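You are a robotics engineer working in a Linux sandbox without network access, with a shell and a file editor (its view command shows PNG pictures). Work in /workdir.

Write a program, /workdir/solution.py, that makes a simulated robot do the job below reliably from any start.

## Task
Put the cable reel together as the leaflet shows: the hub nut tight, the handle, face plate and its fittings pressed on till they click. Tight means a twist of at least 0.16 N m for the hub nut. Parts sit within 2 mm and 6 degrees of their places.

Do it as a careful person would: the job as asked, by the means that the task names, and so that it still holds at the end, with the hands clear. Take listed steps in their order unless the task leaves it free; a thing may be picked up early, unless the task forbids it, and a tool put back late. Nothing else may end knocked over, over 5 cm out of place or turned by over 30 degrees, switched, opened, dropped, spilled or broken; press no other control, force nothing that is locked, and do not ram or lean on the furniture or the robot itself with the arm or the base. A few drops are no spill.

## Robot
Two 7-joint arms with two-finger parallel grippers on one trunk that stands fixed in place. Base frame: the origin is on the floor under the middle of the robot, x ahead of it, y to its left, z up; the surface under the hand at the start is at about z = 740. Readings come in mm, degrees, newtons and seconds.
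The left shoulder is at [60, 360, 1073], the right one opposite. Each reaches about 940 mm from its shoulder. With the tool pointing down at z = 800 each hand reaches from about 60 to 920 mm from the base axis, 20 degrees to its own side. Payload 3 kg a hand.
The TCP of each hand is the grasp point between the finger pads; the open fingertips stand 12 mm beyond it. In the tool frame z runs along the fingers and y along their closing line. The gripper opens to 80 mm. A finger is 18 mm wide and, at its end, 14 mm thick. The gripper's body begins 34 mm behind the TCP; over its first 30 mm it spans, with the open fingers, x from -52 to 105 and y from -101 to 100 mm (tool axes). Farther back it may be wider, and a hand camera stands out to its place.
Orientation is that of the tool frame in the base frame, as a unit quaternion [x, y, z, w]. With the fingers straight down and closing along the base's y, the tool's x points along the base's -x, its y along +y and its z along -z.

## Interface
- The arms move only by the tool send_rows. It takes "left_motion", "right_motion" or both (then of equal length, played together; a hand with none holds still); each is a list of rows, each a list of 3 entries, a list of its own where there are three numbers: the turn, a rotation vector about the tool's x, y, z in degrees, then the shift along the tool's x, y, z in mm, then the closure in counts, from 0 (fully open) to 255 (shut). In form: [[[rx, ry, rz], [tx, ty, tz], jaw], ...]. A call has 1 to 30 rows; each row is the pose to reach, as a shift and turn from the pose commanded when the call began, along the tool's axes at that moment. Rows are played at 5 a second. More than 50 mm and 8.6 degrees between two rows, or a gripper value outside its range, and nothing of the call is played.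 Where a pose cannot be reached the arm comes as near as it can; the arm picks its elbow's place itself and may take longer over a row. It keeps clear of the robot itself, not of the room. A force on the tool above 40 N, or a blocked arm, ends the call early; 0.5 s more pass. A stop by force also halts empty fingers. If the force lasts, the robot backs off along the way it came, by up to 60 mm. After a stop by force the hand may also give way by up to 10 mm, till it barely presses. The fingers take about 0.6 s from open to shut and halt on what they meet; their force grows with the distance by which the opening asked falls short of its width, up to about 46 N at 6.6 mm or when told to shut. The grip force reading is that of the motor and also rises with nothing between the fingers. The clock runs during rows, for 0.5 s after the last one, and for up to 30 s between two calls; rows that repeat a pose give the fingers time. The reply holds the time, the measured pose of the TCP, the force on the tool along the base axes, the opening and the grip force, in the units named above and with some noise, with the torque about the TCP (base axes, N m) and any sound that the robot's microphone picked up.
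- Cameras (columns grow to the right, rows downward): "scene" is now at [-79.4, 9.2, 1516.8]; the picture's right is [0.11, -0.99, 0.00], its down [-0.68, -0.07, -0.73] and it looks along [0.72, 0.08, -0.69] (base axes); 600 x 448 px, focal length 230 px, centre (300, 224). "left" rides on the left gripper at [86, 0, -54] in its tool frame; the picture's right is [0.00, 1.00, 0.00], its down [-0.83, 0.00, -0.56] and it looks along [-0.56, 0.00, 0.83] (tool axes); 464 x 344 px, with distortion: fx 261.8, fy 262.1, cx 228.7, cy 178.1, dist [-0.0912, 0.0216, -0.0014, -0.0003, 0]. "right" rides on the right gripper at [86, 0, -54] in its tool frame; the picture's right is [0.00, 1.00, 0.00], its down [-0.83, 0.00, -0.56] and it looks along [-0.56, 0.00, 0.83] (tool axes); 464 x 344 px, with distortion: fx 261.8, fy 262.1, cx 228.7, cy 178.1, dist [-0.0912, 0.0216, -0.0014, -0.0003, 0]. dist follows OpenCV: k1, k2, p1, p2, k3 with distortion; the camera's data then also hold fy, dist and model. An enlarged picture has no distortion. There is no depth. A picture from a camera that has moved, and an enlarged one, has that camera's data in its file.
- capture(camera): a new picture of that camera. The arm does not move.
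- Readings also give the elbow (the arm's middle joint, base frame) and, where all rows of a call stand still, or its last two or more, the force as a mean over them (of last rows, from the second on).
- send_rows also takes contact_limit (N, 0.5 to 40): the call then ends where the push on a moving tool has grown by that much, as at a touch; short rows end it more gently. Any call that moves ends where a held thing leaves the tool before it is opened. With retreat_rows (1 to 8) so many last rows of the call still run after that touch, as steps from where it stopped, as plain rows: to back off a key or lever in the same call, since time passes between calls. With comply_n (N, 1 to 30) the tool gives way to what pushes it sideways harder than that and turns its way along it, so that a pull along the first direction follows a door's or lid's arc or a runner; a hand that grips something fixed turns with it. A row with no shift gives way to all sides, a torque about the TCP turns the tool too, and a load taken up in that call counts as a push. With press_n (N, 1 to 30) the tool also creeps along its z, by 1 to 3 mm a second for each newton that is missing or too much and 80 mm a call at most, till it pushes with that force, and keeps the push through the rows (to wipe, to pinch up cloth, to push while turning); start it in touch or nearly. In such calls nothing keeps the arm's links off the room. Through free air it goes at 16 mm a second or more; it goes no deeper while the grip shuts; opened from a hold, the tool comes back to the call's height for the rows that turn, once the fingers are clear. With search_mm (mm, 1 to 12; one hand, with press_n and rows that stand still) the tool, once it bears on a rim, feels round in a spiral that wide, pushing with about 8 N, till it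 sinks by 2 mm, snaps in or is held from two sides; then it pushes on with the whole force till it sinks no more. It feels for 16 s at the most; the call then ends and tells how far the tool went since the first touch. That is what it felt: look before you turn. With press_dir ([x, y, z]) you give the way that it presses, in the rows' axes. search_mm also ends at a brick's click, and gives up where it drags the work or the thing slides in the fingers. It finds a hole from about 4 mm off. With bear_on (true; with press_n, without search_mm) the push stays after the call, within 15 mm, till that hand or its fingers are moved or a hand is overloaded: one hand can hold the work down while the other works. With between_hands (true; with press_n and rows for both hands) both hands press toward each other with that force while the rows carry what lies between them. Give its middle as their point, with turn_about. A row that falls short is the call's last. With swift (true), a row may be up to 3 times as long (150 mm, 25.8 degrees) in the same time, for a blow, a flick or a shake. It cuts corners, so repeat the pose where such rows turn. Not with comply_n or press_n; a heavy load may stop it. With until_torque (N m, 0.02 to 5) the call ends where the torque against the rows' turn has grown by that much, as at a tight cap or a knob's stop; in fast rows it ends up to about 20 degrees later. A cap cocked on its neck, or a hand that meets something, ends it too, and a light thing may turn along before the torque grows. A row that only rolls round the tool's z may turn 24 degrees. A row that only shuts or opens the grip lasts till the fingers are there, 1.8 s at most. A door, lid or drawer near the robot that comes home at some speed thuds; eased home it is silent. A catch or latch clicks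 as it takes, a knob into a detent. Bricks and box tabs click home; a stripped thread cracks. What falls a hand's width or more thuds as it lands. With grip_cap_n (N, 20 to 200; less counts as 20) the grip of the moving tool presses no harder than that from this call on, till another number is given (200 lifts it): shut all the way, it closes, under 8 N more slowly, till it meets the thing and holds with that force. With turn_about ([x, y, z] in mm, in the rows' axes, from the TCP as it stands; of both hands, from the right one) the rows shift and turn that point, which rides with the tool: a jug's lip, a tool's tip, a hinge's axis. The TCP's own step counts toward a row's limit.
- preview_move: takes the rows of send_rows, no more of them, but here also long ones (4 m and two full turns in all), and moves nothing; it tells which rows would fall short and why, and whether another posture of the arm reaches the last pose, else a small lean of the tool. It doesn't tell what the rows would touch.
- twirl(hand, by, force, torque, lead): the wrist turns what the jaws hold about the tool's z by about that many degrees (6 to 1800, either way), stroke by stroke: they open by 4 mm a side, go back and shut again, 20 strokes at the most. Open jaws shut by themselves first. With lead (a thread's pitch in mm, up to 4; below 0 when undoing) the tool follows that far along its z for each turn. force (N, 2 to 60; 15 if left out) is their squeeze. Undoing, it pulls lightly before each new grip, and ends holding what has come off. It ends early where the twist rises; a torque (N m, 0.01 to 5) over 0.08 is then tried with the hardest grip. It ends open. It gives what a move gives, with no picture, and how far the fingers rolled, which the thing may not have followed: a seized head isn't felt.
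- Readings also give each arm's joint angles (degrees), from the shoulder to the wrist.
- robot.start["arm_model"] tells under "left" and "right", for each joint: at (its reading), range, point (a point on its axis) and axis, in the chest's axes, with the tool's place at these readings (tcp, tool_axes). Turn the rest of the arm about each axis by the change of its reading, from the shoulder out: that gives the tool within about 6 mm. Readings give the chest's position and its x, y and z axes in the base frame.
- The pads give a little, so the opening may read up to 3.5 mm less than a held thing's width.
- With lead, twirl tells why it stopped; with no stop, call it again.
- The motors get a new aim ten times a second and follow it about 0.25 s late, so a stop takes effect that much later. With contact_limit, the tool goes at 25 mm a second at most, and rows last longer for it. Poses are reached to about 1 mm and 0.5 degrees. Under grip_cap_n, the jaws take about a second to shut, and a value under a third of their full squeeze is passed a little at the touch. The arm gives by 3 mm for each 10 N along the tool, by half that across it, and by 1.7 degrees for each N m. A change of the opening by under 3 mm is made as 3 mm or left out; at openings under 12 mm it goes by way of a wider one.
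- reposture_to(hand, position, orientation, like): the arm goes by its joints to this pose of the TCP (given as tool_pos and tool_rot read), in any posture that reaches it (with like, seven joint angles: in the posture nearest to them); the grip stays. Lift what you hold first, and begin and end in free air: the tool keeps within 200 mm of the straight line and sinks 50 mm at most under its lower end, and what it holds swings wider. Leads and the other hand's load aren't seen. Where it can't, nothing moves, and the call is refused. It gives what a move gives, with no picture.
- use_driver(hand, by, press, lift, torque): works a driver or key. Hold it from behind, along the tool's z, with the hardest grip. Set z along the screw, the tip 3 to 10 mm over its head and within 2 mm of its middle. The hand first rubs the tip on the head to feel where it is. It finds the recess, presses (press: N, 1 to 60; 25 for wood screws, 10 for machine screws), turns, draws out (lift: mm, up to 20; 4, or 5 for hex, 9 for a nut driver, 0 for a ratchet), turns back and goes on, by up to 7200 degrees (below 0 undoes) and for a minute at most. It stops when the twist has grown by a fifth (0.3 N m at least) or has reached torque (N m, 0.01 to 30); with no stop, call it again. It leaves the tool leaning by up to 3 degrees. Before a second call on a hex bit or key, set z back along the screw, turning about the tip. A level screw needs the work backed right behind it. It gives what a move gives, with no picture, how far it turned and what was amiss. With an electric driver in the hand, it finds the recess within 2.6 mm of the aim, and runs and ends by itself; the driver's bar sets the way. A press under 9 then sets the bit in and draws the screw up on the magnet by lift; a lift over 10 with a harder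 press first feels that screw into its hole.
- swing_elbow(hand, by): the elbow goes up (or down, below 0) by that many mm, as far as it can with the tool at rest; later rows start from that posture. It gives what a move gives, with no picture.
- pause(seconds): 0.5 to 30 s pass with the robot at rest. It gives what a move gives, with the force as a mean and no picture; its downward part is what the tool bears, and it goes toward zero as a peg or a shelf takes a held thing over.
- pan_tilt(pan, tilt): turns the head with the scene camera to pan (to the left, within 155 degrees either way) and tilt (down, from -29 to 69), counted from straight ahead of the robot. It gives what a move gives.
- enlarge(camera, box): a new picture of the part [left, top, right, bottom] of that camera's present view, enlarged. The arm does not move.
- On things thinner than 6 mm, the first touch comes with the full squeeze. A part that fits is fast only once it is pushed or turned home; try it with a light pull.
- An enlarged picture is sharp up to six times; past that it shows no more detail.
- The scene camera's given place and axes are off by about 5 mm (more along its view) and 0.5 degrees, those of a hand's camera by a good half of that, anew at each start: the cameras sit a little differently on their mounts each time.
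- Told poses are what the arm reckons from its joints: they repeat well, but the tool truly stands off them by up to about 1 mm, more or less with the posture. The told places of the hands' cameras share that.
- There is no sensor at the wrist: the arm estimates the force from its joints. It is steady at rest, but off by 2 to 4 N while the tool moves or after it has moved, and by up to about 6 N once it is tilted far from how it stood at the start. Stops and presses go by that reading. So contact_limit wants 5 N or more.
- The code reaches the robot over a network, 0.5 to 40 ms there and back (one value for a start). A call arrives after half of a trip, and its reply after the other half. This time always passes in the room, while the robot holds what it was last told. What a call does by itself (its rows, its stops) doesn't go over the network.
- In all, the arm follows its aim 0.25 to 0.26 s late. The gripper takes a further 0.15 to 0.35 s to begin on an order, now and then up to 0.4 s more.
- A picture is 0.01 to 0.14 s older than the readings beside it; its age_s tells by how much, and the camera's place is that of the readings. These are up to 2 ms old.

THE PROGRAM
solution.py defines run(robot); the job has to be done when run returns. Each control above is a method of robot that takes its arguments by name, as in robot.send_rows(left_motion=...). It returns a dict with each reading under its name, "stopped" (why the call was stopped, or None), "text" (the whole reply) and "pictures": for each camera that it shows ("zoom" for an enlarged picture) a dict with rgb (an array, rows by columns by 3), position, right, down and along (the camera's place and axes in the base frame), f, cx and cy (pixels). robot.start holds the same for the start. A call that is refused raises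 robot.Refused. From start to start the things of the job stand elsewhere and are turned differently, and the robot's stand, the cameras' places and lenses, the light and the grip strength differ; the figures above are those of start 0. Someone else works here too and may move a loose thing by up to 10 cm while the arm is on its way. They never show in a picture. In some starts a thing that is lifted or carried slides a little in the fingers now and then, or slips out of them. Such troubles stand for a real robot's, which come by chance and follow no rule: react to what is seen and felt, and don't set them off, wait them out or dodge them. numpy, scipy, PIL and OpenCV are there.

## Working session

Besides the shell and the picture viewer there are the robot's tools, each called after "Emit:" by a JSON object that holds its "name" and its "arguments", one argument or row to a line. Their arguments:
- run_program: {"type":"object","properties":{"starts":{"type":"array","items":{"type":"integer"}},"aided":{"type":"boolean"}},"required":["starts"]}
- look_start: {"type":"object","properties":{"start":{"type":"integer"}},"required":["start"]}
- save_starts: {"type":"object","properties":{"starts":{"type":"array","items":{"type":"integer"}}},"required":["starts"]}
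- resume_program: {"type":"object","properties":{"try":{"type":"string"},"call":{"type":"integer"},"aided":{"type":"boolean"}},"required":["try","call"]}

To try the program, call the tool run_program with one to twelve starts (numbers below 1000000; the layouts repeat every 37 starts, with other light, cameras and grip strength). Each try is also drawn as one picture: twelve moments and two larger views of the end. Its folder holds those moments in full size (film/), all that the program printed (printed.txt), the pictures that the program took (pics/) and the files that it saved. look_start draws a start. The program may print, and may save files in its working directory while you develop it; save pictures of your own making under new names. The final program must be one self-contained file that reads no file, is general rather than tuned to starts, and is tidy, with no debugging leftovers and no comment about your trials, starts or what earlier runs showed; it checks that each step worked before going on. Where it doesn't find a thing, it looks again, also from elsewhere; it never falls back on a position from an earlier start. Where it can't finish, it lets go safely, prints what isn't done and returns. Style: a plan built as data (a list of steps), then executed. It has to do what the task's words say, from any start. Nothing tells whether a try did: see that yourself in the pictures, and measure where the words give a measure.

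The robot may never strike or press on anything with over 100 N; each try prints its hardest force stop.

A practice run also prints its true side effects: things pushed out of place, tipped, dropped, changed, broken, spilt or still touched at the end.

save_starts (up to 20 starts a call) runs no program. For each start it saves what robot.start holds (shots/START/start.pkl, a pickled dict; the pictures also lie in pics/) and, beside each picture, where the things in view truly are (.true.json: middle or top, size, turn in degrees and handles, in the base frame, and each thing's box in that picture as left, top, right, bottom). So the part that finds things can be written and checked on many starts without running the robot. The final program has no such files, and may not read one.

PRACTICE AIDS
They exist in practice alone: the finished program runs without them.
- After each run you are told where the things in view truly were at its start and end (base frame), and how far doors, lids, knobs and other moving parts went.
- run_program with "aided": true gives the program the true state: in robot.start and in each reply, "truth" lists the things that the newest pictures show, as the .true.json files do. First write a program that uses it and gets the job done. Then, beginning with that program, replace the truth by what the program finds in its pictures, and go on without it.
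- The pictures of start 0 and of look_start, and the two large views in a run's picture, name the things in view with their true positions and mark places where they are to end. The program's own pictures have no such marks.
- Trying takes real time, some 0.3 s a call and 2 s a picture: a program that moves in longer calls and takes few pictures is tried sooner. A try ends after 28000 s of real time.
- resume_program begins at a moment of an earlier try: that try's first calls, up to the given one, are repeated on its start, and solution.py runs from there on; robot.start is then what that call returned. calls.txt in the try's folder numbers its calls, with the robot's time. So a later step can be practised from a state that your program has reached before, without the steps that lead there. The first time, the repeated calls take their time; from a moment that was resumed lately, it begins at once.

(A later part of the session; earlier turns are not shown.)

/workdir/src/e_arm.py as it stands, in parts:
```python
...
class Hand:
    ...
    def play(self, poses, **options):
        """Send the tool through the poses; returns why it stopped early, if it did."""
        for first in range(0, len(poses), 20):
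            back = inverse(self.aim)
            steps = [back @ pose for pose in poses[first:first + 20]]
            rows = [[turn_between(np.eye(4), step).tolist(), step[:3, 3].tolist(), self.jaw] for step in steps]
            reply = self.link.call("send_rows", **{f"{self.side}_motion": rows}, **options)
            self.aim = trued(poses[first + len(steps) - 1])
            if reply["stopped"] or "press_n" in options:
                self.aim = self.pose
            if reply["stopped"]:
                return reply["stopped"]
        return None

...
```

View /workdir/w/m.png

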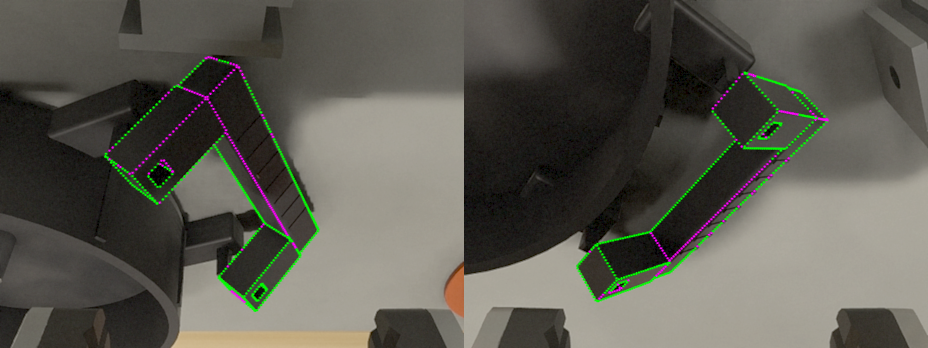

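```bash
cd /workdir; grep -h "left the tool" -A1 runs/0{26,27,28,30,33}_start*/dev.log | grep -v "^--" | cut -c1-170 | sed 's/send_rows//; s/the held thing left the tool//' | paste - - | cut -c1-230
```

```text
[118 t197]      l  stopped in row 8 (left hand):   [722.2 180.  835.1] F [ 0.2 -2.8  0.2] Mz 0.0 gap 9.1	fit the nylon washer: the nylon washer slipped out of the fingers
[578 t1026]      r  stopped in row 11 (right hand):   [ 585.8 -249.5  782.1] F [ 0.2  1.4 -0.5] Mz -0.06 gap 0.0	fit the winding peg: the winding peg slipped out of the fingers
[633 t1064]      r  stopped in row 20 (right hand):   [ 672.5 -188.3  800.4] F [ 1.5 -0.8  0.8] Mz -0.02 gap 0.0	fit the winding peg: the winding peg slipped out of the fingers
[138 t227]      l  stopped in row 5 (left hand):   [706.   62.4 850.3] F [ 0.4  0.1 -1.3] Mz 0.06 gap 0.0	fit the lead guide: the lead guide slipped out of the fingers
[1066 t1651]      r  stopped in row 8 (right hand):   [579.6 -96.  797.7] F [-1.  -0.7  4.3] Mz -0.12 gap 0.0	fit the winding peg: the winding peg slipped out of the fingers
[552 t1004]      r  stopped in row 10 (right hand):   [ 581.5 -219.9  800.7] F [2.2 0.6 1.8] Mz 0.13 gap 0.0	fit the winding peg: the winding peg slipped out of the fingers
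[168 t280]      l  stopped in row 5 (left hand):   [799.6 275.1 842.6] F [-1.1 -0.8 -2.2] Mz -0.08 gap 0.0	fit the winding drum: the winding drum slipped out of the fingers
[507 t920]      l {'contact_limit': 6} stopped in row 4 (left hand):   [691.1 318.7 788. ] F [ 0.8 -2.4 -2.6] Mz -0.01 gap 0.0	fit the winding peg: the winding peg slipped out of the fingers
[629 t1147]      r  stopped in row 20 (right hand):   [ 652.8 -292.   804.8] F [ 0.6  0.3 -0.2] Mz 0.07 gap 0.0	fit the winding peg: the winding peg slipped out of the fingers
[477 t882]      r  stopped in row 6 (right hand):   [ 731.8 -174.8  849.2] F [-1.7  1.1 -1.6] Mz -0.09 gap 0.0	fit the pilot lens: the pilot lens slipped out of the fingers
[99 t179]      l  stopped in row 16 (left hand):   [667.4  76.7 819.9] F [1.3 1.  1.7] Mz -0.01 gap 0.0	fit the carrying handle: the carrying handle slipped out of the fingers
[333 t650]      r  stopped in row 6 (right hand):   [ 549.3 -287.1  859.1] F [-0.2  0.8 -0.7] Mz 0.09 gap 18.7	fit the socket module: the socket module slipped out of the fingers
[478 t907]      r  stopped in row 3 (right hand):   [ 720.3 -359.6  777. ] F [-0.6 -1.   0.5] Mz -0.02 gap 12.6	fit the winding peg: the right hand was stopped: stopped in row 3 (right hand): ; the commanded pose is now the measur
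[482 t910]   see winding peg held 0.28/95 [-0.4  0.3 -0.8] [-0.8 -0.5 -0. ] v065	[628 t1181]      r  stopped in row 15 (right hand):   [ 634.9 -332.4  783.9] F [-1.5 -1.5  0.9] Mz -0.01 gap 0.0
fit the winding peg: the winding peg slipped out of the fingers	[372 t692]      r  stopped in row 11 (right hand):   [707.7 -35.6 851.7] F [-1.7 -0.2  0.3] Mz -0.04 gap 0.0
fit the face plate: the face plate slipped out of the fingers	
```

Emit:
{"name": "run_program", "arguments": {
  "starts": [89,112,114,115,116,117,118,119,120,121,122,124]
}}

```text
start 89: the program ran to its end; ended at 1438 s after 715 calls; force stops 0; side effects: none; picture: runs/034_start89/film.png
truly, at the start (base frame, mm): reel shell middle [784.0, 12.0, 775.0], turned -60.0 degrees; lead guide middle [582.0, 58.0, 770.0], turned 176.0 degrees; nylon washer middle [528.0, 117.0, 753.0], turned -42.0 degrees; nylon washer middle [521.0, 51.0, 753.0], turned 21.0 degrees; winding drum middle [778.0, 282.0, 768.0], turned 48.0 degrees; carrying handle middle [586.0, 354.0, 758.0], turned -73.0 degrees; hub nut middle [540.0, -70.0, 756.0], turned 29.0 degrees; face plate middle [784.0, -251.0, 762.0], turned 4.0 degrees; socket module middle [540.0, -185.0, 761.0], turned -104.0 degrees; reset cap middle [635.0, -271.0, 754.0], turned -150.0 degrees; pilot lens middle [611.0, -416.0, 754.0], turned 139.0 degrees; winding peg middle [552.0, -116.0, 756.0], turned -89.0 degrees; winding peg middle [626.0, -367.0, 756.0], turned 20.0 degrees; winding peg middle [574.0, -456.0, 747.0], turned -31.0 degrees; grey work board middle [700.0, -30.0, 744.0], turned -90.0 degrees; lifeboat middle [675.0, -580.0, 746.0], turned -90.0 degrees
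truly, at the end (base frame, mm): reel shell middle [641.0, 46.0, 775.0], turned -164.0 degrees; lead guide middle [558.0, 12.0, 779.0], turned -164.0 degrees; nylon washer middle [644.0, 37.0, 779.0], turned 63.0 degrees; nylon washer middle [644.0, 37.0, 762.0], turned -107.0 degrees; winding drum middle [644.0, 37.0, 785.0], turned 47.0 degrees; carrying handle middle [610.0, 155.0, 775.0], turned -164.0 degrees; hub nut middle [644.0, 37.0, 791.0], turned -130.0 degrees; face plate middle [644.0, 37.0, 810.0], turned -164.0 degrees; socket module middle [644.0, 37.0, 818.0], turned -164.0 degrees; reset cap middle [698.0, 30.0, 820.0], turned -143.0 degrees; pilot lens middle [602.0, 2.0, 820.0], turned 175.0 degrees; winding peg middle [554.0, -116.0, 756.0], turned 1.0 degrees; winding peg middle [664.0, -33.0, 827.0], turned -76.0 degrees; winding peg middle [707.0, -231.0, 756.0], turned -79.0 degrees; lifeboat middle [675.0, -580.0, 746.0], turned -90.0 degrees; lifeboat middle [675.0, -650.0, 746.0], turned -90.0 degrees
fit the nylon washer: the nylon washer slipped out of the fingers
fit the winding peg: the winding peg slipped out of the fingers
fit the winding peg: the winding peg slipped out of the fingers
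fit the winding peg: the right hand falls short of its aim
fit the winding peg: the right hand falls short of its aim
fit the winding peg: the right hand falls short of its aim
fit the winding peg: the right hand falls short of its aim
fit the winding peg: the right hand falls short of its aim
fit the winding peg: the right hand falls short of its aim
fit the winding peg: the right hand falls short of its aim
Not done: fit the winding peg; fit the winding peg; turn the face plate's label toward the handle; make sure that all clips hold

start 112: the program ran to its end; ended at 1293 s after 692 calls; force stops 0; side effects: none; picture: runs/034_start112/film.png
truly, at the start (base frame, mm): reel shell middle [686.0, 153.0, 775.0], turned -164.0 degrees; lead guide middle [485.0, 285.0, 770.0], turned -90.0 degrees; nylon washer middle [426.0, 228.0, 753.0], turned 28.0 degrees; nylon washer middle [433.0, 89.0, 753.0], turned 39.0 degrees; winding drum middle [697.0, 397.0, 768.0], turned 3.0 degrees; carrying handle middle [444.0, 438.0, 758.0], turned -107.0 degrees; hub nut middle [413.0, -8.0, 753.0], turned -24.0 degrees; face plate middle [660.0, -180.0, 762.0], turned -90.0 degrees; socket module middle [489.0, -96.0, 761.0], turned 44.0 degrees; reset cap middle [541.0, -185.0, 754.0], turned -63.0 degrees; winding peg middle [411.0, -101.0, 747.0], turned 168.0 degrees; winding peg middle [592.0, -299.0, 756.0], turned 30.0 degrees; winding peg middle [487.0, -305.0, 756.0], turned 163.0 degrees; lifeboat middle [575.0, -480.0, 746.0], turned -90.0 degrees; cabin block middle [675.0, -485.0, 747.0], turned -90.0 degrees; grey work board middle [600.0, 70.0, 744.0], turned -90.0 degrees
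truly, at the end (base frame, mm): reel shell middle [638.0, 97.0, 775.0], turned -178.0 degrees; lead guide middle [549.0, 84.0, 779.0], turned -178.0 degrees; winding drum middle [638.0, 87.0, 785.0], turned -3.0 degrees; carrying handle middle [633.0, 210.0, 775.0], turned -178.0 degrees; face plate middle [638.0, 87.0, 810.0], turned -177.0 degrees; socket module middle [638.0, 87.0, 818.0], turned -177.0 degrees; reset cap middle [689.0, 68.0, 820.0], turned 81.0 degrees; winding peg middle [641.0, 14.0, 827.0], turned -87.0 degrees; winding peg middle [699.0, 127.0, 827.0], turned -103.0 degrees; lifeboat middle [575.0, -480.0, 746.0], turned -90.0 degrees; lifeboat middle [575.0, -550.0, 746.0], turned -90.0 degrees; radar mast middle [575.0, -620.0, 758.0], turned -90.0 degrees; cabin block middle [675.0, -485.0, 747.0], turned -90.0 degrees
fit the winding drum: the fingers shut at 0.0 mm on the winding drum, not at 4.0 mm
The cable reel is put together.

start 114: the program ran to its end; ended at 1027 s after 553 calls; force stops 0; side effects: none; picture: runs/034_start114/film.png
truly, at the start (base frame, mm): reel shell middle [664.0, 79.0, 775.0], turned -73.0 degrees; lead guide middle [485.0, 285.0, 770.0], turned -90.0 degrees; nylon washer middle [445.0, 216.0, 753.0], turned -5.0 degrees; nylon washer middle [417.0, 109.0, 752.0], turned 95.0 degrees; winding drum middle [679.0, 371.0, 768.0], turned 18.0 degrees; carrying handle middle [513.0, 457.0, 758.0], turned 101.0 degrees; hub nut middle [461.0, 38.0, 756.0], turned 95.0 degrees; face plate middle [660.0, -180.0, 762.0], turned -90.0 degrees; socket module middle [445.0, -32.0, 761.0], turned -63.0 degrees; reset cap middle [510.0, -77.0, 754.0], turned 147.0 degrees; pilot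 lens middle [577.0, -317.0, 754.0], turned 80.0 degrees; winding peg middle [438.0, -175.0, 756.0], turned 164.0 degrees; winding peg middle [516.0, -284.0, 756.0], turned 165.0 degrees; winding peg middle [460.0, -284.0, 761.0], turned -90.0 degrees; grey work board middle [600.0, 70.0, 744.0], turned -90.0 degrees; open gear bag middle [910.0, 435.0, 794.0]
truly, at the end (base frame, mm): reel shell middle [665.0, 81.0, 775.0], turned -79.0 degrees; lead guide middle [692.0, -5.0, 779.0], turned 101.0 degrees; winding drum middle [673.0, 83.0, 785.0], turned -11.0 degrees; carrying handle middle [553.0, 59.0, 775.0], turned -79.0 degrees; face plate middle [673.0, 83.0, 810.0], turned -76.0 degrees; socket module middle [673.0, 83.0, 818.0], turned -76.0 degrees; pilot lens middle [707.0, 40.0, 820.0], turned 52.0 degrees; winding peg middle [653.0, 13.0, 827.0], turned -106.0 degrees; winding peg middle [744.0, 101.0, 827.0], turned -28.0 degrees; lifeboat middle [575.0, -480.0, 746.0], turned -90.0 degrees; lifeboat middle [575.0, -550.0, 746.0], turned -90.0 degrees; radar mast middle [575.0, -620.0, 758.0], turned -90.0 degrees; cabin block middle [675.0, -485.0, 747.0], turned -90.0 degrees
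The cable reel is put together.

start 115: the program ran to its end; ended at 1233 s after 672 calls; force stops 0; side effects: none; picture: runs/034_start115/film.png
truly, at the start (base frame, mm): reel shell middle [792.0, 104.0, 775.0], turned 5.0 degrees; lead guide middle [528.0, 335.0, 770.0], turned 173.0 degrees; nylon washer middle [524.0, 228.0, 753.0], turned 47.0 degrees; nylon washer middle [591.0, 155.0, 753.0], turned -42.0 degrees; winding drum middle [765.0, 402.0, 768.0], turned -47.0 degrees; carrying handle middle [579.0, 435.0, 758.0], turned -60.0 degrees; hub nut middle [537.0, -6.0, 756.0], turned 36.0 degrees; face plate middle [778.0, -182.0, 762.0], turned 4.0 degrees; socket module middle [578.0, -82.0, 761.0], turned 25.0 degrees; reset cap middle [615.0, -180.0, 754.0], turned -90.0 degrees; pilot lens middle [641.0, -244.0, 754.0], turned 100.0 degrees; winding peg middle [525.0, -283.0, 756.0], turned -98.0 degrees; winding peg middle [567.0, -197.0, 756.0], turned 5.0 degrees; winding peg middle [572.0, -364.0, 747.0], turned 81.0 degrees; grey work board middle [700.0, 70.0, 744.0], turned -90.0 degrees
truly, at the end (base frame, mm): reel shell middle [697.0, 62.0, 775.0], turned -105.0 degrees; lead guide middle [683.0, -27.0, 779.0], turned -105.0 degrees; nylon washer middle [706.0, 60.0, 779.0], turned 86.0 degrees; nylon washer middle [706.0, 60.0, 762.0], turned -1.0 degrees; winding drum middle [705.0, 59.0, 785.0], turned -74.0 degrees; carrying handle middle [587.0, 92.0, 775.0], turned -105.0 degrees; hub nut middle [706.0, 60.0, 791.0], turned -3.0 degrees; face plate middle [705.0, 59.0, 810.0], turned -103.0 degrees; socket module middle [705.0, 59.0, 818.0], turned -103.0 degrees; reset cap middle [738.0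, 103.0, 820.0], turned -4.0 degrees; pilot lens middle [715.0, 6.0, 820.0], turned 165.0 degrees; winding peg middle [684.0, 129.0, 827.0], turned 136.0 degrees; winding peg middle [777.0, 43.0, 827.0], turned -21.0 degrees; lifeboat middle [675.0, -480.0, 746.0], turned -90.0 degrees; lifeboat middle [675.0, -550.0, 746.0], turned -90.0 degrees; radar mast middle [675.0, -620.0, 758.0], turned -90.0 degrees
fit the carrying handle: the carrying handle slipped out of the fingers
The cable reel is put together.

start 116: the program ran to its end; ended at 1289 s after 669 calls; force stops 0; side effects: none; picture: runs/034_start116/film.png
truly, at the start (base frame, mm): reel shell middle [717.0, 230.0, 775.0], turned 95.0 degrees; lead guide middle [506.0, 397.0, 770.0], turned 103.0 degrees; nylon washer middle [523.0, 259.0, 753.0], turned -134.0 degrees; nylon washer middle [533.0, 132.0, 753.0], turned 66.0 degrees; winding drum middle [772.0, 456.0, 768.0], turned -55.0 degrees; carrying handle middle [538.0, 491.0, 758.0], turned 4.0 degrees; hub nut middle [463.0, 113.0, 753.0], turned 113.0 degrees; face plate middle [710.0, -80.0, 762.0], turned -90.0 degrees; socket module middle [534.0, -12.0, 761.0], turned -42.0 degrees; reset cap middle [787.0, 51.0, 754.0], turned -140.0 degrees; pilot lens middle [670.0, -200.0, 754.0], turned 36.0 degrees; winding peg middle [592.0, -217.0, 756.0], turned 4.0 degrees; lifeboat middle [625.0, -380.0, 746.0], turned -90.0 degrees; cabin block middle [725.0, -385.0, 747.0], turned -90.0 degrees; grey work board middle [650.0, 170.0, 744.0], turned -90.0 degrees; lifeboat middle [625.0, -450.0, 746.0], turned -90.0 degrees
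truly, at the end (base frame, mm): reel shell middle [644.0, 186.0, 775.0], turned -147.0 degrees; lead guide middle [574.0, 130.0, 779.0], turned -147.0 degrees; nylon washer middle [649.0, 178.0, 779.0], turned 107.0 degrees; nylon washer middle [650.0, 178.0, 762.0], turned -20.0 degrees; winding drum middle [649.0, 178.0, 785.0], turned -173.0 degrees; carrying handle middle [583.0, 282.0, 775.0], turned -147.0 degrees; face plate middle [649.0, 178.0, 810.0], turned -147.0 degrees; socket module middle [649.0, 178.0, 818.0], turned -147.0 degrees; reset cap middle [703.0, 187.0, 820.0], turned -122.0 degrees; pilot lens middle [619.0, 133.0, 820.0], turned 69.0 degrees; winding peg middle [576.0, 175.0, 827.0], turned 94.0 degrees; radar mast middle [625.0, -520.0, 758.0], turned -90.0 degrees; lifeboat middle [625.0, -450.0, 746.0], turned -90.0 degrees; lifeboat middle [625.0, -380.0, 746.0], turned -90.0 degrees; model hull middle [715.0, -644.0, 802.0], turned -90.0 degrees
The cable reel is put together.

start 117: the program ran to its end; ended at 1117 s after 593 calls; force stops 0; side effects: none; picture: runs/034_start117/film.png
truly, at the start (base frame, mm): reel shell middle [709.0, 124.0, 775.0], turned -150.0 degrees; lead guide middle [474.0, 234.0, 770.0], turned -165.0 degrees; nylon washer middle [479.0, 359.0, 753.0], turned 8.0 degrees; nylon washer middle [467.0, 112.0, 752.0], turned 144.0 degrees; winding drum middle [729.0, 400.0, 768.0], turned -27.0 degrees; carrying handle middle [549.0, 454.0, 758.0], turned 127.0 degrees; hub nut middle [463.0, -157.0, 753.0], turned -176.0 degrees; face plate middle [710.0, -180.0, 762.0], turned -90.0 degrees; socket module middle [485.0, -92.0, 761.0], turned -172.0 degrees; reset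 cap middle [621.0, -61.0, 754.0], turned 135.0 degrees; pilot lens middle [549.0, -204.0, 754.0], turned -136.0 degrees; winding peg middle [455.0, 53.0, 747.0], turned -172.0 degrees; winding peg middle [639.0, -320.0, 756.0], turned 107.0 degrees; winding peg middle [517.0, -275.0, 756.0], turned 126.0 degrees; grey work board middle [650.0, 70.0, 744.0], turned -90.0 degrees; lifeboat middle [625.0, -480.0, 746.0], turned -90.0 degrees
truly, at the end (base frame, mm): reel shell middle [709.0, 122.0, 775.0], turned -151.0 degrees; lead guide middle [635.0, 70.0, 779.0], turned -151.0 degrees; nylon washer middle [714.0, 114.0, 762.0], turned -13.0 degrees; nylon washer middle [713.0, 113.0, 779.0], turned 101.0 degrees; winding drum middle [713.0, 113.0, 785.0], turned -54.0 degrees; carrying handle middle [653.0, 221.0, 775.0], turned -151.0 degrees; face plate middle [713.0, 113.0, 810.0], turned -152.0 degrees; socket module middle [713.0, 113.0, 818.0], turned -151.0 degrees; reset cap middle [767.0, 118.0, 820.0], turned -149.0 degrees; pilot lens middle [679.0, 70.0, 820.0], turned -62.0 degrees; winding peg middle [748.0, 49.0, 827.0], turned 12.0 degrees; winding peg middle [640.0, 115.0, 827.0], turned -61.0 degrees; winding peg middle [751.0, 176.0, 827.0], turned -107.0 degrees; lifeboat middle [625.0, -480.0, 746.0], turned -90.0 degrees; lifeboat middle [625.0, -550.0, 746.0], turned -90.0 degrees; radar mast middle [625.0, -620.0, 758.0], turned -90.0 degrees
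The cable reel is put together.

start 118: the program ran to its end; ended at 1133 s after 618 calls; force stops 0; side effects: none; picture: runs/034_start118/film.png
truly, at the start (base frame, mm): reel shell middle [795.0, 87.0, 775.0], turned 97.0 degrees; lead guide middle [587.0, 296.0, 770.0], turned 77.0 degrees; nylon washer middle [524.0, 358.0, 753.0], turned 160.0 degrees; nylon washer middle [576.0, 143.0, 753.0], turned -146.0 degrees; winding drum middle [830.0, 323.0, 768.0], turned -26.0 degrees; carrying handle middle [622.0, 423.0, 758.0], turned 124.0 degrees; hub nut middle [530.0, 52.0, 756.0], turned -154.0 degrees; face plate middle [760.0, -180.0, 762.0], turned -90.0 degrees; socket module middle [582.0, -76.0, 761.0], turned 167.0 degrees; reset cap middle [615.0, -180.0, 754.0], turned -90.0 degrees; pilot lens middle [637.0, -216.0, 754.0], turned 8.0 degrees; winding peg middle [513.0, -195.0, 747.0], turned 180.0 degrees; winding peg middle [585.0, -234.0, 756.0], turned -29.0 degrees; winding peg middle [588.0, -306.0, 756.0], turned -10.0 degrees; lifeboat middle [675.0, -480.0, 746.0], turned -90.0 degrees; cabin block middle [775.0, -485.0, 747.0], turned -90.0 degrees
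truly, at the end (base frame, mm): reel shell middle [687.0, 33.0, 775.0], turned 139.0 degrees; lead guide middle [613.0, 85.0, 779.0], turned -41.0 degrees; nylon washer middle [680.0, 26.0, 779.0], turned 111.0 degrees; nylon washer middle [681.0, 26.0, 762.0], turned -167.0 degrees; winding drum middle [680.0, 26.0, 785.0], turned -88.0 degrees; carrying handle middle [762.0, 119.0, 775.0], turned 138.0 degrees; hub nut middle [681.0, 26.0, 791.0], turned -148.0 degrees; face plate middle [680.0, 26.0, 810.0], turned 136.0 degrees; socket module middle [680.0, 26.0, 818.0], turned 136.0 degrees; reset cap middle [701.0, -24.0, 820.0], turned -164.0 degrees; winding peg middle [630.0, -27.0, 827.0], turned 64.0 degrees; winding peg middle [751.0, 9.0, 827.0], turned 47.0 degrees; winding peg middle [660.0, 96.0, 827.0], turned -101.0 degrees; lifeboat middle [675.0, -480.0, 746.0], turned -90.0 degrees; lifeboat middle [675.0, -550.0, 746.0], turned -90.0 degrees; radar mast middle [675.0, -620.0, 758.0], turned -90.0 degrees
The cable reel is put together.

start 119: the program ran to its end; ended at 1160 s after 602 calls; force stops 0; side effects: none; picture: runs/034_start119/film.png
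truly, at the start (base frame, mm): reel shell middle [698.0, 64.0, 775.0], turned -2.0 degrees; lead guide middle [456.0, 218.0, 770.0], turned -66.0 degrees; nylon washer middle [431.0, 145.0, 753.0], turned 76.0 degrees; nylon washer middle [473.0, 89.0, 753.0], turned -91.0 degrees; winding drum middle [747.0, 298.0, 768.0], turned -171.0 degrees; carrying handle middle [477.0, 336.0, 758.0], turned -57.0 degrees; hub nut middle [437.0, 6.0, 756.0], turned 24.0 degrees; face plate middle [661.0, -245.0, 762.0], turned -91.0 degrees; socket module middle [458.0, -126.0, 761.0], turned 50.0 degrees; reset cap middle [504.0, -235.0, 754.0], turned 99.0 degrees; pilot lens middle [576.0, -360.0, 754.0], turned 81.0 degrees; winding peg middle [423.0, -380.0, 756.0], turned 138.0 degrees; winding peg middle [513.0, -342.0, 756.0], turned -172.0 degrees; winding peg middle [458.0, -374.0, 756.0], turned 88.0 degrees; lifeboat middle [575.0, -530.0, 746.0], turned -90.0 degrees; grey work board middle [606.0, 6.0, 744.0], turned -91.0 degrees
truly, at the end (base frame, mm): reel shell middle [649.0, 52.0, 775.0], turned -56.0 degrees; lead guide middle [707.0, -18.0, 779.0], turned 123.0 degrees; nylon washer middle [657.0, 57.0, 762.0], turned -79.0 degrees; winding drum middle [657.0, 57.0, 785.0], turned 157.0 degrees; carrying handle middle [555.0, -11.0, 775.0], turned -56.0 degrees; face plate middle [657.0, 57.0, 810.0], turned -55.0 degrees; socket module middle [657.0, 57.0, 818.0], turned -55.0 degrees; pilot lens middle [703.0, 28.0, 820.0], turned -162.0 degrees; winding peg middle [590.0, 87.0, 827.0], turned 82.0 degrees; winding peg middle [663.0, -16.0, 827.0], turned -97.0 degrees; winding peg middle [716.0, 99.0, 827.0], turned 169.0 degrees; lifeboat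 middle [575.0, -530.0, 746.0], turned -90.0 degrees; lifeboat middle [575.0, -600.0, 746.0], turned -90.0 degrees; radar mast middle [575.0, -670.0, 758.0], turned -90.0 degrees; cabin block middle [675.0, -535.0, 747.0], turned -90.0 degrees
fit the face plate: the fingers met something over the face plate
The cable reel is put together.

start 120: the program ran to its end; ended at 1307 s after 700 calls; force stops 0; side effects: none; picture: runs/034_start120/film.png
truly, at the start (base frame, mm): reel shell middle [651.0, -30.0, 775.0], turned -90.0 degrees; lead guide middle [472.0, 112.0, 770.0], turned 40.0 degrees; nylon washer middle [422.0, 274.0, 753.0], turned 127.0 degrees; nylon washer middle [429.0, -51.0, 753.0], turned 64.0 degrees; winding drum middle [708.0, 221.0, 768.0], turned 19.0 degrees; carrying handle middle [529.0, 340.0, 758.0], turned -77.0 degrees; hub nut middle [426.0, 46.0, 756.0], turned 84.0 degrees; face plate middle [709.0, -294.0, 762.0], turned 173.0 degrees; socket module middle [446.0, -239.0, 761.0], turned 125.0 degrees; reset cap middle [693.0, -164.0, 754.0], turned -80.0 degrees; pilot lens middle [528.0, -429.0, 754.0], turned -35.0 degrees; winding peg middle [569.0, -418.0, 756.0], turned 20.0 degrees; grey work board middle [600.0, -30.0, 744.0], turned -90.0 degrees; lifeboat middle [575.0, -580.0, 746.0], turned -90.0 degrees; reel leaflet middle [928.0, 29.0, 873.0], turned -89.0 degrees; cabin block middle [675.0, -585.0, 747.0], turned -90.0 degrees
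truly, at the end (base frame, mm): reel shell middle [656.0, -36.0, 775.0], turned -63.0 degrees; lead guide middle [705.0, -112.0, 779.0], turned -63.0 degrees; winding drum middle [664.0, -32.0, 785.0], turned 6.0 degrees; carrying handle middle [555.0, -87.0, 775.0], turned -63.0 degrees; face plate middle [664.0, -32.0, 810.0], turned -64.0 degrees; socket module middle [664.0, -32.0, 818.0], turned -64.0 degrees; reset cap middle [662.0, 23.0, 820.0], turned -82.0 degrees; pilot lens middle [706.0, -67.0, 820.0], turned -96.0 degrees; winding peg middle [730.0, 0.0, 827.0], turned -63.0 degrees; winding peg middle [659.0, -105.0, 827.0], turned -134.0 degrees; lifeboat middle [575.0, -580.0, 746.0], turned -90.0 degrees; lifeboat middle [575.0, -650.0, 746.0], turned -90.0 degrees; radar mast middle [575.0, -720.0, 758.0], turned -90.0 degrees; cabin block middle [675.0, -585.0, 747.0], turned -90.0 degrees
fit the winding drum: the fingers met something over the winding drum
The cable reel is put together.

start 121: the program ran to its end; ended at 1060 s after 580 calls; force stops 0; side effects: none; picture: runs/034_start121/film.png
truly, at the start (base frame, mm): reel shell middle [801.0, 170.0, 775.0], turned -90.0 degrees; lead guide middle [635.0, 385.0, 770.0], turned -90.0 degrees; nylon washer middle [615.0, 320.0, 753.0], turned -90.0 degrees; nylon washer middle [639.0, 251.0, 753.0], turned -143.0 degrees; winding drum middle [864.0, 463.0, 768.0], turned -172.0 degrees; carrying handle middle [634.0, 469.0, 758.0], turned -144.0 degrees; hub nut middle [609.0, 144.0, 756.0], turned 65.0 degrees; face plate middle [859.0, -79.0, 762.0], turned -95.0 degrees; socket module middle [630.0, 5.0, 761.0], turned -90.0 degrees; reset cap middle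 [715.0, 39.0, 754.0], turned -150.0 degrees; pilot lens middle [732.0, -175.0, 754.0], turned 173.0 degrees; winding peg middle [564.0, -89.0, 753.0], turned -177.0 degrees; winding peg middle [610.0, -132.0, 761.0], turned -90.0 degrees; winding peg middle [638.0, -178.0, 756.0], turned 60.0 degrees; grey work board middle [750.0, 170.0, 744.0], turned -90.0 degrees
truly, at the end (base frame, mm): reel shell middle [677.0, 171.0, 775.0], turned -94.0 degrees; lead guide middle [680.0, 81.0, 779.0], turned -94.0 degrees; nylon washer middle [686.0, 170.0, 779.0], turned -24.0 degrees; nylon washer middle [686.0, 171.0, 762.0], turned -76.0 degrees; winding drum middle [686.0, 170.0, 785.0], turned -53.0 degrees; carrying handle middle [564.0, 179.0, 775.0], turned -94.0 degrees; hub nut middle [687.0, 170.0, 791.0], turned 168.0 degrees; face plate middle [686.0, 170.0, 810.0], turned -92.0 degrees; socket module middle [686.0, 170.0, 818.0], turned -92.0 degrees; reset cap middle [710.0, 220.0, 820.0], turned -168.0 degrees; pilot lens middle [707.0, 120.0, 820.0], turned -71.0 degrees; winding peg middle [652.0, 235.0, 827.0], turned -96.0 degrees; winding peg middle [759.0, 168.0, 827.0], turned -65.0 degrees; radar mast middle [725.0, -520.0, 758.0], turned -90.0 degrees; lifeboat middle [725.0, -450.0, 746.0], turned -90.0 degrees
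The cable reel is put together.

start 122: the program ran to its end; ended at 1198 s after 644 calls; force stops 0; side effects: none; picture: runs/034_start122/film.png
truly, at the start (base frame, mm): reel shell middle [616.0, 32.0, 775.0], turned -81.0 degrees; lead guide middle [416.0, 223.0, 770.0], turned 126.0 degrees; nylon washer middle [407.0, 165.0, 753.0], turned 158.0 degrees; nylon washer middle [415.0, 100.0, 753.0], turned -90.0 degrees; winding drum middle [660.0, 262.0, 768.0], turned 66.0 degrees; carrying handle middle [444.0, 363.0, 758.0], turned 28.0 degrees; hub nut middle [364.0, -6.0, 753.0], turned 78.0 degrees; face plate middle [653.0, -207.0, 762.0], turned -87.0 degrees; socket module middle [430.0, -34.0, 761.0], turned -90.0 degrees; reset cap middle [516.0, -130.0, 754.0], turned 53.0 degrees; pilot lens middle [527.0, -251.0, 754.0], turned -156.0 degrees; winding peg middle [597.0, -356.0, 756.0], turned -9.0 degrees; winding peg middle [407.0, -391.0, 747.0], turned -6.0 degrees; grey work board middle [550.0, 20.0, 744.0], turned -90.0 degrees; reel leaflet middle [916.0, 68.0, 873.0], turned -92.0 degrees; open gear bag middle [860.0, 385.0, 794.0]
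truly, at the end (base frame, mm): reel shell middle [633.0, 35.0, 775.0], turned -98.0 degrees; lead guide middle [630.0, -55.0, 779.0], turned 82.0 degrees; winding drum middle [643.0, 33.0, 785.0], turned 38.0 degrees; carrying handle middle [521.0, 50.0, 775.0], turned -98.0 degrees; face plate middle [643.0, 33.0, 810.0], turned -97.0 degrees; socket module middle [643.0, 33.0, 818.0], turned -97.0 degrees; pilot lens middle [658.0, -19.0, 820.0], turned -81.0 degrees; winding peg middle [715.0, 24.0, 827.0], turned 69.0 degrees; lifeboat middle [525.0, -530.0, 746.0], turned -90.0 degrees; lifeboat middle [525.0, -600.0, 746.0], turned -90.0 degrees; radar mast middle [525.0, -670.0, 758.0], turned -90.0 degrees; cabin block middle [625.0, -535.0, 747.0], turned -90.0 degrees; long deckhouse middle [720.0, -550.0, 748.0], turned -90.0 degrees
The cable reel is put together.

start 124: the program ran to its end; ended at 1347 s after 729 calls; force stops 0; side effects: none; picture: runs/034_start124/film.png
truly, at the start (base frame, mm): reel shell middle [751.0, 118.0, 775.0], turned -126.0 degrees; lead guide middle [504.0, 222.0, 770.0], turned 0.0 degrees; nylon washer middle [474.0, 325.0, 753.0], turned -127.0 degrees; nylon washer middle [513.0, -28.0, 753.0], turned -109.0 degrees; winding drum middle [743.0, 452.0, 768.0], turned 139.0 degrees; carrying handle middle [562.0, 476.0, 758.0], turned -77.0 degrees; hub nut middle [463.0, 46.0, 753.0], turned 90.0 degrees; face plate middle [710.0, -130.0, 762.0], turned -90.0 degrees; socket module middle [541.0, 65.0, 761.0], turned -117.0 degrees; reset cap middle [584.0, -38.0, 754.0], turned -39.0 degrees; pilot lens middle [514.0, -199.0, 754.0], turned 17.0 degrees; winding peg middle [460.0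, -90.0, 751.0], turned 152.0 degrees; winding peg middle [523.0, -165.0, 756.0], turned 22.0 degrees; winding peg middle [504.0, -306.0, 747.0], turned -27.0 degrees; grey work board middle [650.0, 120.0, 744.0], turned -90.0 degrees; lifeboat middle [625.0, -430.0, 746.0], turned -90.0 degrees
truly, at the end (base frame, mm): reel shell middle [673.0, 118.0, 775.0], turned -126.0 degrees; lead guide middle [628.0, 40.0, 779.0], turned 54.0 degrees; nylon washer middle [680.0, 113.0, 779.0], turned -142.0 degrees; nylon washer middle [681.0, 113.0, 762.0], turned -89.0 degrees; winding drum middle [680.0, 113.0, 785.0], turned 107.0 degrees; carrying handle middle [581.0, 184.0, 775.0], turned -126.0 degrees; face plate middle [680.0, 113.0, 810.0], turned -126.0 degrees; socket module middle [680.0, 113.0, 818.0], turned -126.0 degrees; reset cap middle [727.0, 140.0, 820.0], turned 84.0 degrees; pilot lens middle [669.0, 59.0, 820.0], turned -20.0 degrees; winding peg middle [739.0, 70.0, 827.0], turned 41.0 degrees; winding peg middle [688.0, 185.0, 827.0], turned -58.0 degrees; lifeboat middle [625.0, -500.0, 746.0], turned -90.0 degrees; lifeboat middle [625.0, -430.0, 746.0], turned -90.0 degrees; radar mast middle [625.0, -570.0, 758.0], turned -90.0 degrees; cabin block middle [725.0, -435.0, 747.0], turned -90.0 degrees
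fit the winding peg: the fingers shut at 0.0 mm on the winding peg, not at 14.0 mm
fit the winding peg: the winding peg slipped out of the fingers
The cable reel is put together.
```

```bash
cd /workdir; tail -42 runs/034_start89/dev.log | cut -c1-200; echo; grep -v "enlarge\|pause" runs/034_start89/calls.log | tail -48 | cut -c1-200 | sed 's/send_rows//'
```

```text
[597 t1107]     send_rows r {'press_n': 18}   [665.4 -33.7 837.9] F [-1.4 -0.2 16.4] Mz 0.0 gap 12.9
[598 t1109]     send_rows r {'press_n': 30}  ['heard: snap'] [665.8 -33.7 832.8] F [-1.2 -1.5 29.1] Mz -0.05 gap 12.9
[599 t1110]   release winding peg [ 0.9 74.8 17. ] [-0.1  0.2  4.8]
[604 t1116]   see winding peg  0.76/185 [-0.4 -0.2  0.4] [-0.8  0.2  0. ] v083
[604 t1116] STEP fit the winding peg cpu 151
[611 t1132]   search winding peg things 0s 0.79 [ 574.  -455.8  746.6] tilt 91 head 58 yaw 160 ['v084', 'v085']
[611 t1132]   inspected winding peg True [ 574.  -456.1  746.5] [ 574.  -455.8  747. ] tilt 90
[611 t1132]  take winding peg right price 11.0 last False width 14.0 lean 40 40 [ 574.  -455.8  747. ] [ 689.2 -331.8  751.5]
[614 t1143]   see winding peg  0.80/152 [ 0.   0.1 -0.2] [-0.1  0.  -0.4] v086
[617 t1148]   grip 12.3 [ 2.4 -0.4  4.2]
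[622 t1156]   see winding peg held 0.59/131 [ 0.1  0.3 -1.1] [ 3.6 -0.4  0.1] v087
[623 t1158]   release winding peg [ 689.5 -329.3  763.3] [-1.   0.3  0.1]
[625 t1161]  take winding peg right price 0.6 last True width 14.0 lean 10 10 [ 689.5 -329.3  761.5] [693.8  91.  813.9]
[628 t1167]   see winding peg  0.86/185 [-0.1 -3.1 -0.2] [ 0.  -0.  -5.4] v088
[632 t1173]   grip 12.9 [0.5 1.6 0.8]
[635 t1178]     send_rows r  stopped in row 6 (right hand): the held thing left the tool  [ 691.  -159.2  861.8] F [ 0.2  0.8 -0.9] Mz -0.01 gap 0.0
fit the winding peg: the winding peg slipped out of the fingers
[640 t1188]   see face plate  0.75/1569 [ 0.4 -0.1  0.1] [-0.1 -0.  -0.6] v089
[648 t1194]   search winding peg  0s 0.79 [ 705.4 -231.4  756.3] tilt 90 head -169 yaw 9 []
[655 t1203]   search winding peg things 0s 0.76 [ 707.1 -231.   755.5] tilt 90 head 11 yaw -73 ['v091', 'v092']
[655 t1203]   inspected winding peg True [ 705.4 -231.4  756.3] [ 707.1 -231.   756.5] tilt 90
[655 t1203]  take winding peg right price 12.8 last False width 14.0 lean 30 50 [ 707.1 -231.   756.5] [ 699.  -217.6  751.5]
fit the winding peg: the right hand falls short of its aim
[665 t1239]   see face plate  0.75/1571 [ 0.1 -0.1 -0.3] [-0. -0. -0.] v093
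[665 t1239]  take winding peg right price 12.8 last False width 14.0 lean 30 50 [ 707.1 -231.   756.5] [ 699.  -217.6  751.5]
fit the winding peg: the right hand falls short of its aim
[674 t1274]   see face plate  0.74/1569 [-0.2  0.   0.2] [-0. -0.  0.] v094
[674 t1274]  take winding peg right price 12.8 last False width 14.0 lean 30 50 [ 707.1 -231.   756.5] [ 699.  -217.6  751.5]
fit the winding peg: the right hand falls short of its aim
[683 t1305]   see face plate  0.74/1570 [ 0.1 -0.1  0.1] [-0. -0. -0.] v095
[683 t1305]  take winding peg right price 12.8 last False width 14.0 lean 30 50 [ 707.1 -231.   756.5] [ 699.  -217.6  751.5]
fit the winding peg: the right hand falls short of its aim
[692 t1340]   see face plate  0.74/1570 [-0.1  0.2 -0.1] [-0.  0. -0.] v096
[692 t1340]  take winding peg right price 12.8 last False width 14.0 lean 30 50 [ 707.1 -231.   756.5] [ 699.  -217.6  751.5]
fit the winding peg: the right hand falls short of its aim
[700 t1373]   see face plate  0.74/1570 [ 0.1 -0.1  0.1] [-0.  -0.1  0.1] v097
[700 t1373]  take winding peg right price 12.8 last False width 14.0 lean 30 50 [ 707.1 -231.   756.5] [ 699.  -217.6  751.5]
fit the winding peg: the right hand falls short of its aim
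[709 t1407]   see face plate  0.74/1570 [0.  0.1 0.1] [ 0.1  0.  -0.1] v098
[709 t1407]  take winding peg right price 12.8 last False width 14.0 lean 30 50 [ 707.1 -231.   756.5] [ 699.  -217.6  751.5]
fit the winding peg: the right hand falls short of its aim
Not done: fit the winding peg; fit the winding peg; turn the face plate's label toward the handle; make sure that all clips hold

656 1222.8  r    [ 743.  -225.1  823.5] F [-0.3 -0.5  3. ] Mz 0.01 gap 39.6 elbow [ 380.  -300.1 1092.8] q [  10   72    3   37   -2   99 -174] 20
657 1223.7  r    [ 742.4 -224.9  823.3] F [ 0.5 -0.1  3.3] Mz -0.07 gap 39.6 elbow [ 380.  -297.  1059.2] q [  10   78    2   26   -2  105 -176] 3
658 1224.4  r    [ 742.6 -225.   823.8] F [-0.4 -0.7  3.1] Mz -0.09 gap 39.6 elbow [ 380. -298. 1059.] q [  10   78    3   26   -2  105 -176] 2
659 1226.1  r    [ 742.5 -224.5  859.4] F [-0.8 -0.8  1.7] Mz -0.15 gap 39.6 elbow [ 379.8 -297.9 1093. ] q [  11   72    0   32    0  105 -177] 6
660 1230.7  r    [ 528.5 -383.8 1001.4] F [0.2 1.  0.4] Mz 0.0 gap 39.6 elbow [ 126.9 -367.  1393. ] q [ 13  -3 -15 131  -3  62 -96] 20
661 1233.4  r    [ 399.9 -480.3 1050.6] F [ 0.5  0.3 -0.1] Mz -0.09 gap 39.6 elbow [ -48.8 -376.2 1380. ] q [ -3 -34 -16 153 -10  60 -52] 11
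662 1234.7 reposture_to r    [ 399.8 -480.1 1049.7] F [0.2 1.6 1.1] Mz 0.03 gap 39.6 elbow [ -65.8 -450.9 1359.9] q [ 18 -39 -35 152 -24  63 -40] 0
663 1238.3  r    [601.1 -38.  950.4] F [ 0.2  1.5 -0.9] Mz -0.03 gap 59.4 elbow [ 192.  -244.1 1348. ] q [ 52  19 -22 118  26  34 -48] 15
666 1258.5  r    [ 720.6 -192.3  875.3] F [-0.2 -0.3  1.2] Mz 0.08 gap 39.6 elbow [ 350.1 -278.  1198.9] q [  18   53   -7   64    8   86 -158] 20
667 1259.8  r    [ 741.5 -219.5  861.9] F [-1.9 -0.2  2.8] Mz -0.01 gap 39.6 elbow [ 380.1 -294.1 1078. ] q [  12   75   -4   26    4  108 -177] 6
668 1260.7  r    [ 740.6 -220.4  860.7] F [-0.3 -0.4  1. ] Mz 0.0 gap 39.6 elbow [ 380.2 -296.  1059.1] q [  12   78   -3   21    4  111 -177] 2
669 1265.2  r    [ 529.  -383.  1001.1] F [1.1 0.4 0.9] Mz 0.0 gap 39.6 elbow [ 128.  -365.  1391.9] q [  9  -3 -11 131  -3  63 -96] 20
670 1268.0  r    [ 401.3 -481.1 1051.2] F [0.9 1.4 0.4] Mz 0.02 gap 39.6 elbow [ -46.1 -371.  1382.2] q [ -5 -33 -14 153  -9  60 -52] 11
671 1269.3 reposture_to r    [ 399.7 -479.7 1050.2] F [2.4 2.  0.5] Mz -0.06 gap 39.6 elbow [ -66.1 -450.8 1360.2] q [ 18 -39 -35 152 -24  64 -40] 0
672 1272.9  r    [601.9 -38.4 951.2] F [-0.1  1.1 -1.5] Mz 0.01 gap 59.4 elbow [ 192.  -243.8 1348.1] q [ 52  19 -22 118  26  34 -49] 15
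675 1292.7  r    [ 720.9 -192.3  875.6] F [-0.4  0.3  1.7] Mz -0.05 gap 39.6 elbow [ 349.9 -277.1 1198.1] q [  18   53   -7   64    8   87 -158] 20
676 1294.4  r    [ 740.9 -221.3  861.2] F [-0.1 -0.7  2.6] Mz -0.02 gap 39.6 elbow [ 380.1 -295.  1088. ] q [  12   73   -4   30    4  107 -178] 6
677 1295.3  r    [ 741.1 -221.4  861.7] F [-0.3 -1.3  3.4] Mz -0.03 gap 39.6 elbow [ 379.9 -295.  1085. ] q [  12   73   -4   29    4  107 -178] 2
678 1296.7  r    [ 738.7 -221.6  909.2] F [-0.4 -0.6  1.5] Mz -0.15 gap 39.6 elbow [ 378.9 -295.  1104.2] q [  12   70   -4   28    4  111 -178] 20
679 1297.4  r    [ 738.8 -223.8  908.5] F [-0.6 -0.9  2.4] Mz -0.12 gap 39.6 elbow [ 379.2 -295.9 1104.9] q [  12   70   -4   28    4  111 -177] 11
680 1301.9  r    [625.5 -70.1 944.9] F [0.7 0.4 0.2] Mz 0.01 gap 59.4 elbow [ 223.1 -264.  1339. ] q [ 35  21 -10 111  18  44 -68] 20
681 1303.7  r    [601.3 -37.9 952.3] F [ 0.8 -0.2 -0.3] Mz 0.01 gap 59.4 elbow [ 199.9 -261.1 1351.1] q [ 40  17 -11 118  20  33 -45] 6
684 1323.4  r    [ 720.  -191.6  875.8] F [-0.4  0.4  2.1] Mz 0.03 gap 39.6 elbow [ 354.2 -293.  1199.9] q [  12   53    1   64    2   86 -155] 20
685 1325.0  r    [ 741.2 -220.4  862.2] F [-0.1 -0.5  3.1] Mz -0.04 gap 39.6 elbow [ 379.8 -295.9 1076.1] q [  11   75    3   26   -2  108 -176] 6
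686 1325.7  r    [ 740.7 -220.4  860.9] F [-0.2 -0.4  2.4] Mz 0.02 gap 39.6 elbow [ 380.  -294.8 1076. ] q [  11   75    3   26   -2  108 -177] 2
687 1330.9  r    [ 527.7 -383.3 1000.7] F [-1.1  0.3  0.9] Mz -0.17 gap 39.6 elbow [ 126.  -366.1 1392.8] q [ 12  -3 -14 131  -3  62 -96] 20
688 1333.6  r    [ 399.2 -480.8 1048.8] F [ 0.6  1.  -0.3] Mz 0.02 gap 39.6 elbow [ -48.  -378.1 1380.9] q [ -3 -33 -16 153 -10  60 -51] 11
689 1334.9 reposture_to r    [ 400.4 -480.3 1050. ] F [ 1.6 -0.3  1. ] Mz 0.1 gap 39.6 elbow [ -66.  -451.1 1359.9] q [ 18 -39 -35 152 -24  63 -39] 0
690 1338.5  r    [598.1 -36.5 950.3] F [ 0.7  0.4 -1.9] Mz 0.05 gap 59.4 elbow [ 191.  -244.1 1349.2] q [ 52  18 -22 118  26  34 -49] 15
693 1358.5  r    [ 720.8 -192.   876.4] F [-1.7  0.   1.7] Mz -0.02 gap 39.6 elbow [ 350.  -278.  1199.2] q [  18   53   -7   64    8   86 -158] 20
694 1359.8  r    [ 742.7 -218.8  863.1] F [-0.8 -0.5  3.1] Mz -0.12 gap 39.6 elbow [ 380.1 -295.1 1074.1] q [  12   75   -4   25    4  108 -177] 6
695 1360.6  r    [ 742.  -219.9  862.2] F [-0.5  0.   2.5] Mz -0.08 gap 39.6 elbow [ 380.1 -295.1 1074.1] q [  12   75   -4   25    4  109 -177] 2
696 1365.5  r    [ 528.1 -383.  1000.8] F [-1.   0.6  1.7] Mz -0.05 gap 39.6 elbow [ 126.  -364.9 1393.2] q [  6  -3  -8 131  -3  62 -96] 20
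697 1368.2  r    [ 399.5 -480.1 1049. ] F [1.3 1.2 0.8] Mz -0.06 gap 39.6 elbow [ -44.  -360.  1382.9] q [ -8 -33 -11 153  -6  59 -54] 11
698 1371.7  r    [600.6 -38.1 951.2] F [-0.6  0.4 -0.3] Mz 0.07 gap 59.4 elbow [ 215.9 -288.  1350.9] q [ 20  17  10 119   9  32 -38] 15
701 1391.8  r    [ 720.3 -192.2  875.4] F [-0.9  0.4  1.3] Mz 0.02 gap 39.6 elbow [ 360.8 -324.9 1195.1] q [   1   54   20   64  -11   87 -149] 20
702 1393.3  r    [ 741.1 -220.3  860.4] F [-0.1  1.2  3.4] Mz 0.1 gap 39.6 elbow [ 380.1 -296.8 1076. ] q [   7   75   17   26  -15  109 -174] 6
703 1394.0  r    [ 741.4 -220.7  861. ] F [ 0.1 -0.9  2.8] Mz -0.15 gap 39.6 elbow [ 379.9 -295.9 1071.9] q [   7   76   18   25  -15  109 -174] 2
704 1398.5  r    [ 528.3 -384.  1001.9] F [0.7 0.3 0.9] Mz 0.07 gap 39.6 elbow [ 127.2 -366.  1393. ] q [ 10  -3 -12 131  -3  63 -96] 20
705 1401.3  r    [ 400.9 -481.9 1051. ] F [0.3 1.6 0. ] Mz -0.11 gap 39.6 elbow [ -46.2 -373.  1382. ] q [ -4 -33 -14 153  -9  60 -52] 11
706 1402.6 reposture_to r    [ 400.5 -480.1 1050. ] F [1.  0.8 0.4] Mz -0.04 gap 39.6 elbow [ -66.  -451.  1360.1] q [ 18 -39 -35 152 -24  64 -40] 0
707 1406.2  r    [601.2 -38.1 951. ] F [-0.1  1.1 -0.6] Mz 0.06 gap 59.4 elbow [ 192.2 -244.  1348. ] q [ 51  19 -22 118  26  34 -49] 15
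710 1427.0  r    [ 720.9 -192.6  875.7] F [-0.8  0.3  2.5] Mz 0.15 gap 39.6 elbow [ 351.  -278.1 1197. ] q [  18   53   -7   64    8   87 -158] 20
711 1428.6  r    [ 741.4 -221.3  861.4] F [-0.6  0.9  3.3] Mz 0.01 gap 39.6 elbow [ 379.8 -296.  1069. ] q [  12   76   -4   24    4  109 -178] 6
712 1429.3  r    [ 741.2 -221.3  861.5] F [-0.7  0.9  3.3] Mz 0.0 gap 39.6 elbow [ 379.7 -295.9 1070. ] q [  12   76   -4   24    4  109 -177] 2
713 1433.8  r    [ 528.7 -385.3 1000.6] F [-0.4  1.5  0.3] Mz 0.04 gap 39.6 elbow [ 128.1 -366.  1392.4] q [ 12  -3 -15 131  -3  63 -96] 20
714 1436.5  r    [ 401.3 -482.3 1050. ] F [ 0.1  0.3 -0.4] Mz -0.01 gap 39.6 elbow [ -48.2 -381.  1381. ] q [ -2 -33 -17 153 -11  60 -51] 11
715 1437.8 reposture_to r    [ 400.2 -480.3 1050.3] F [0.4 0.5 0.4] Mz 0.04 gap 39.6 elbow [ -65.2 -451.1 1361. ] q [ 18 -39 -35 152 -24  64 -40] 0
```

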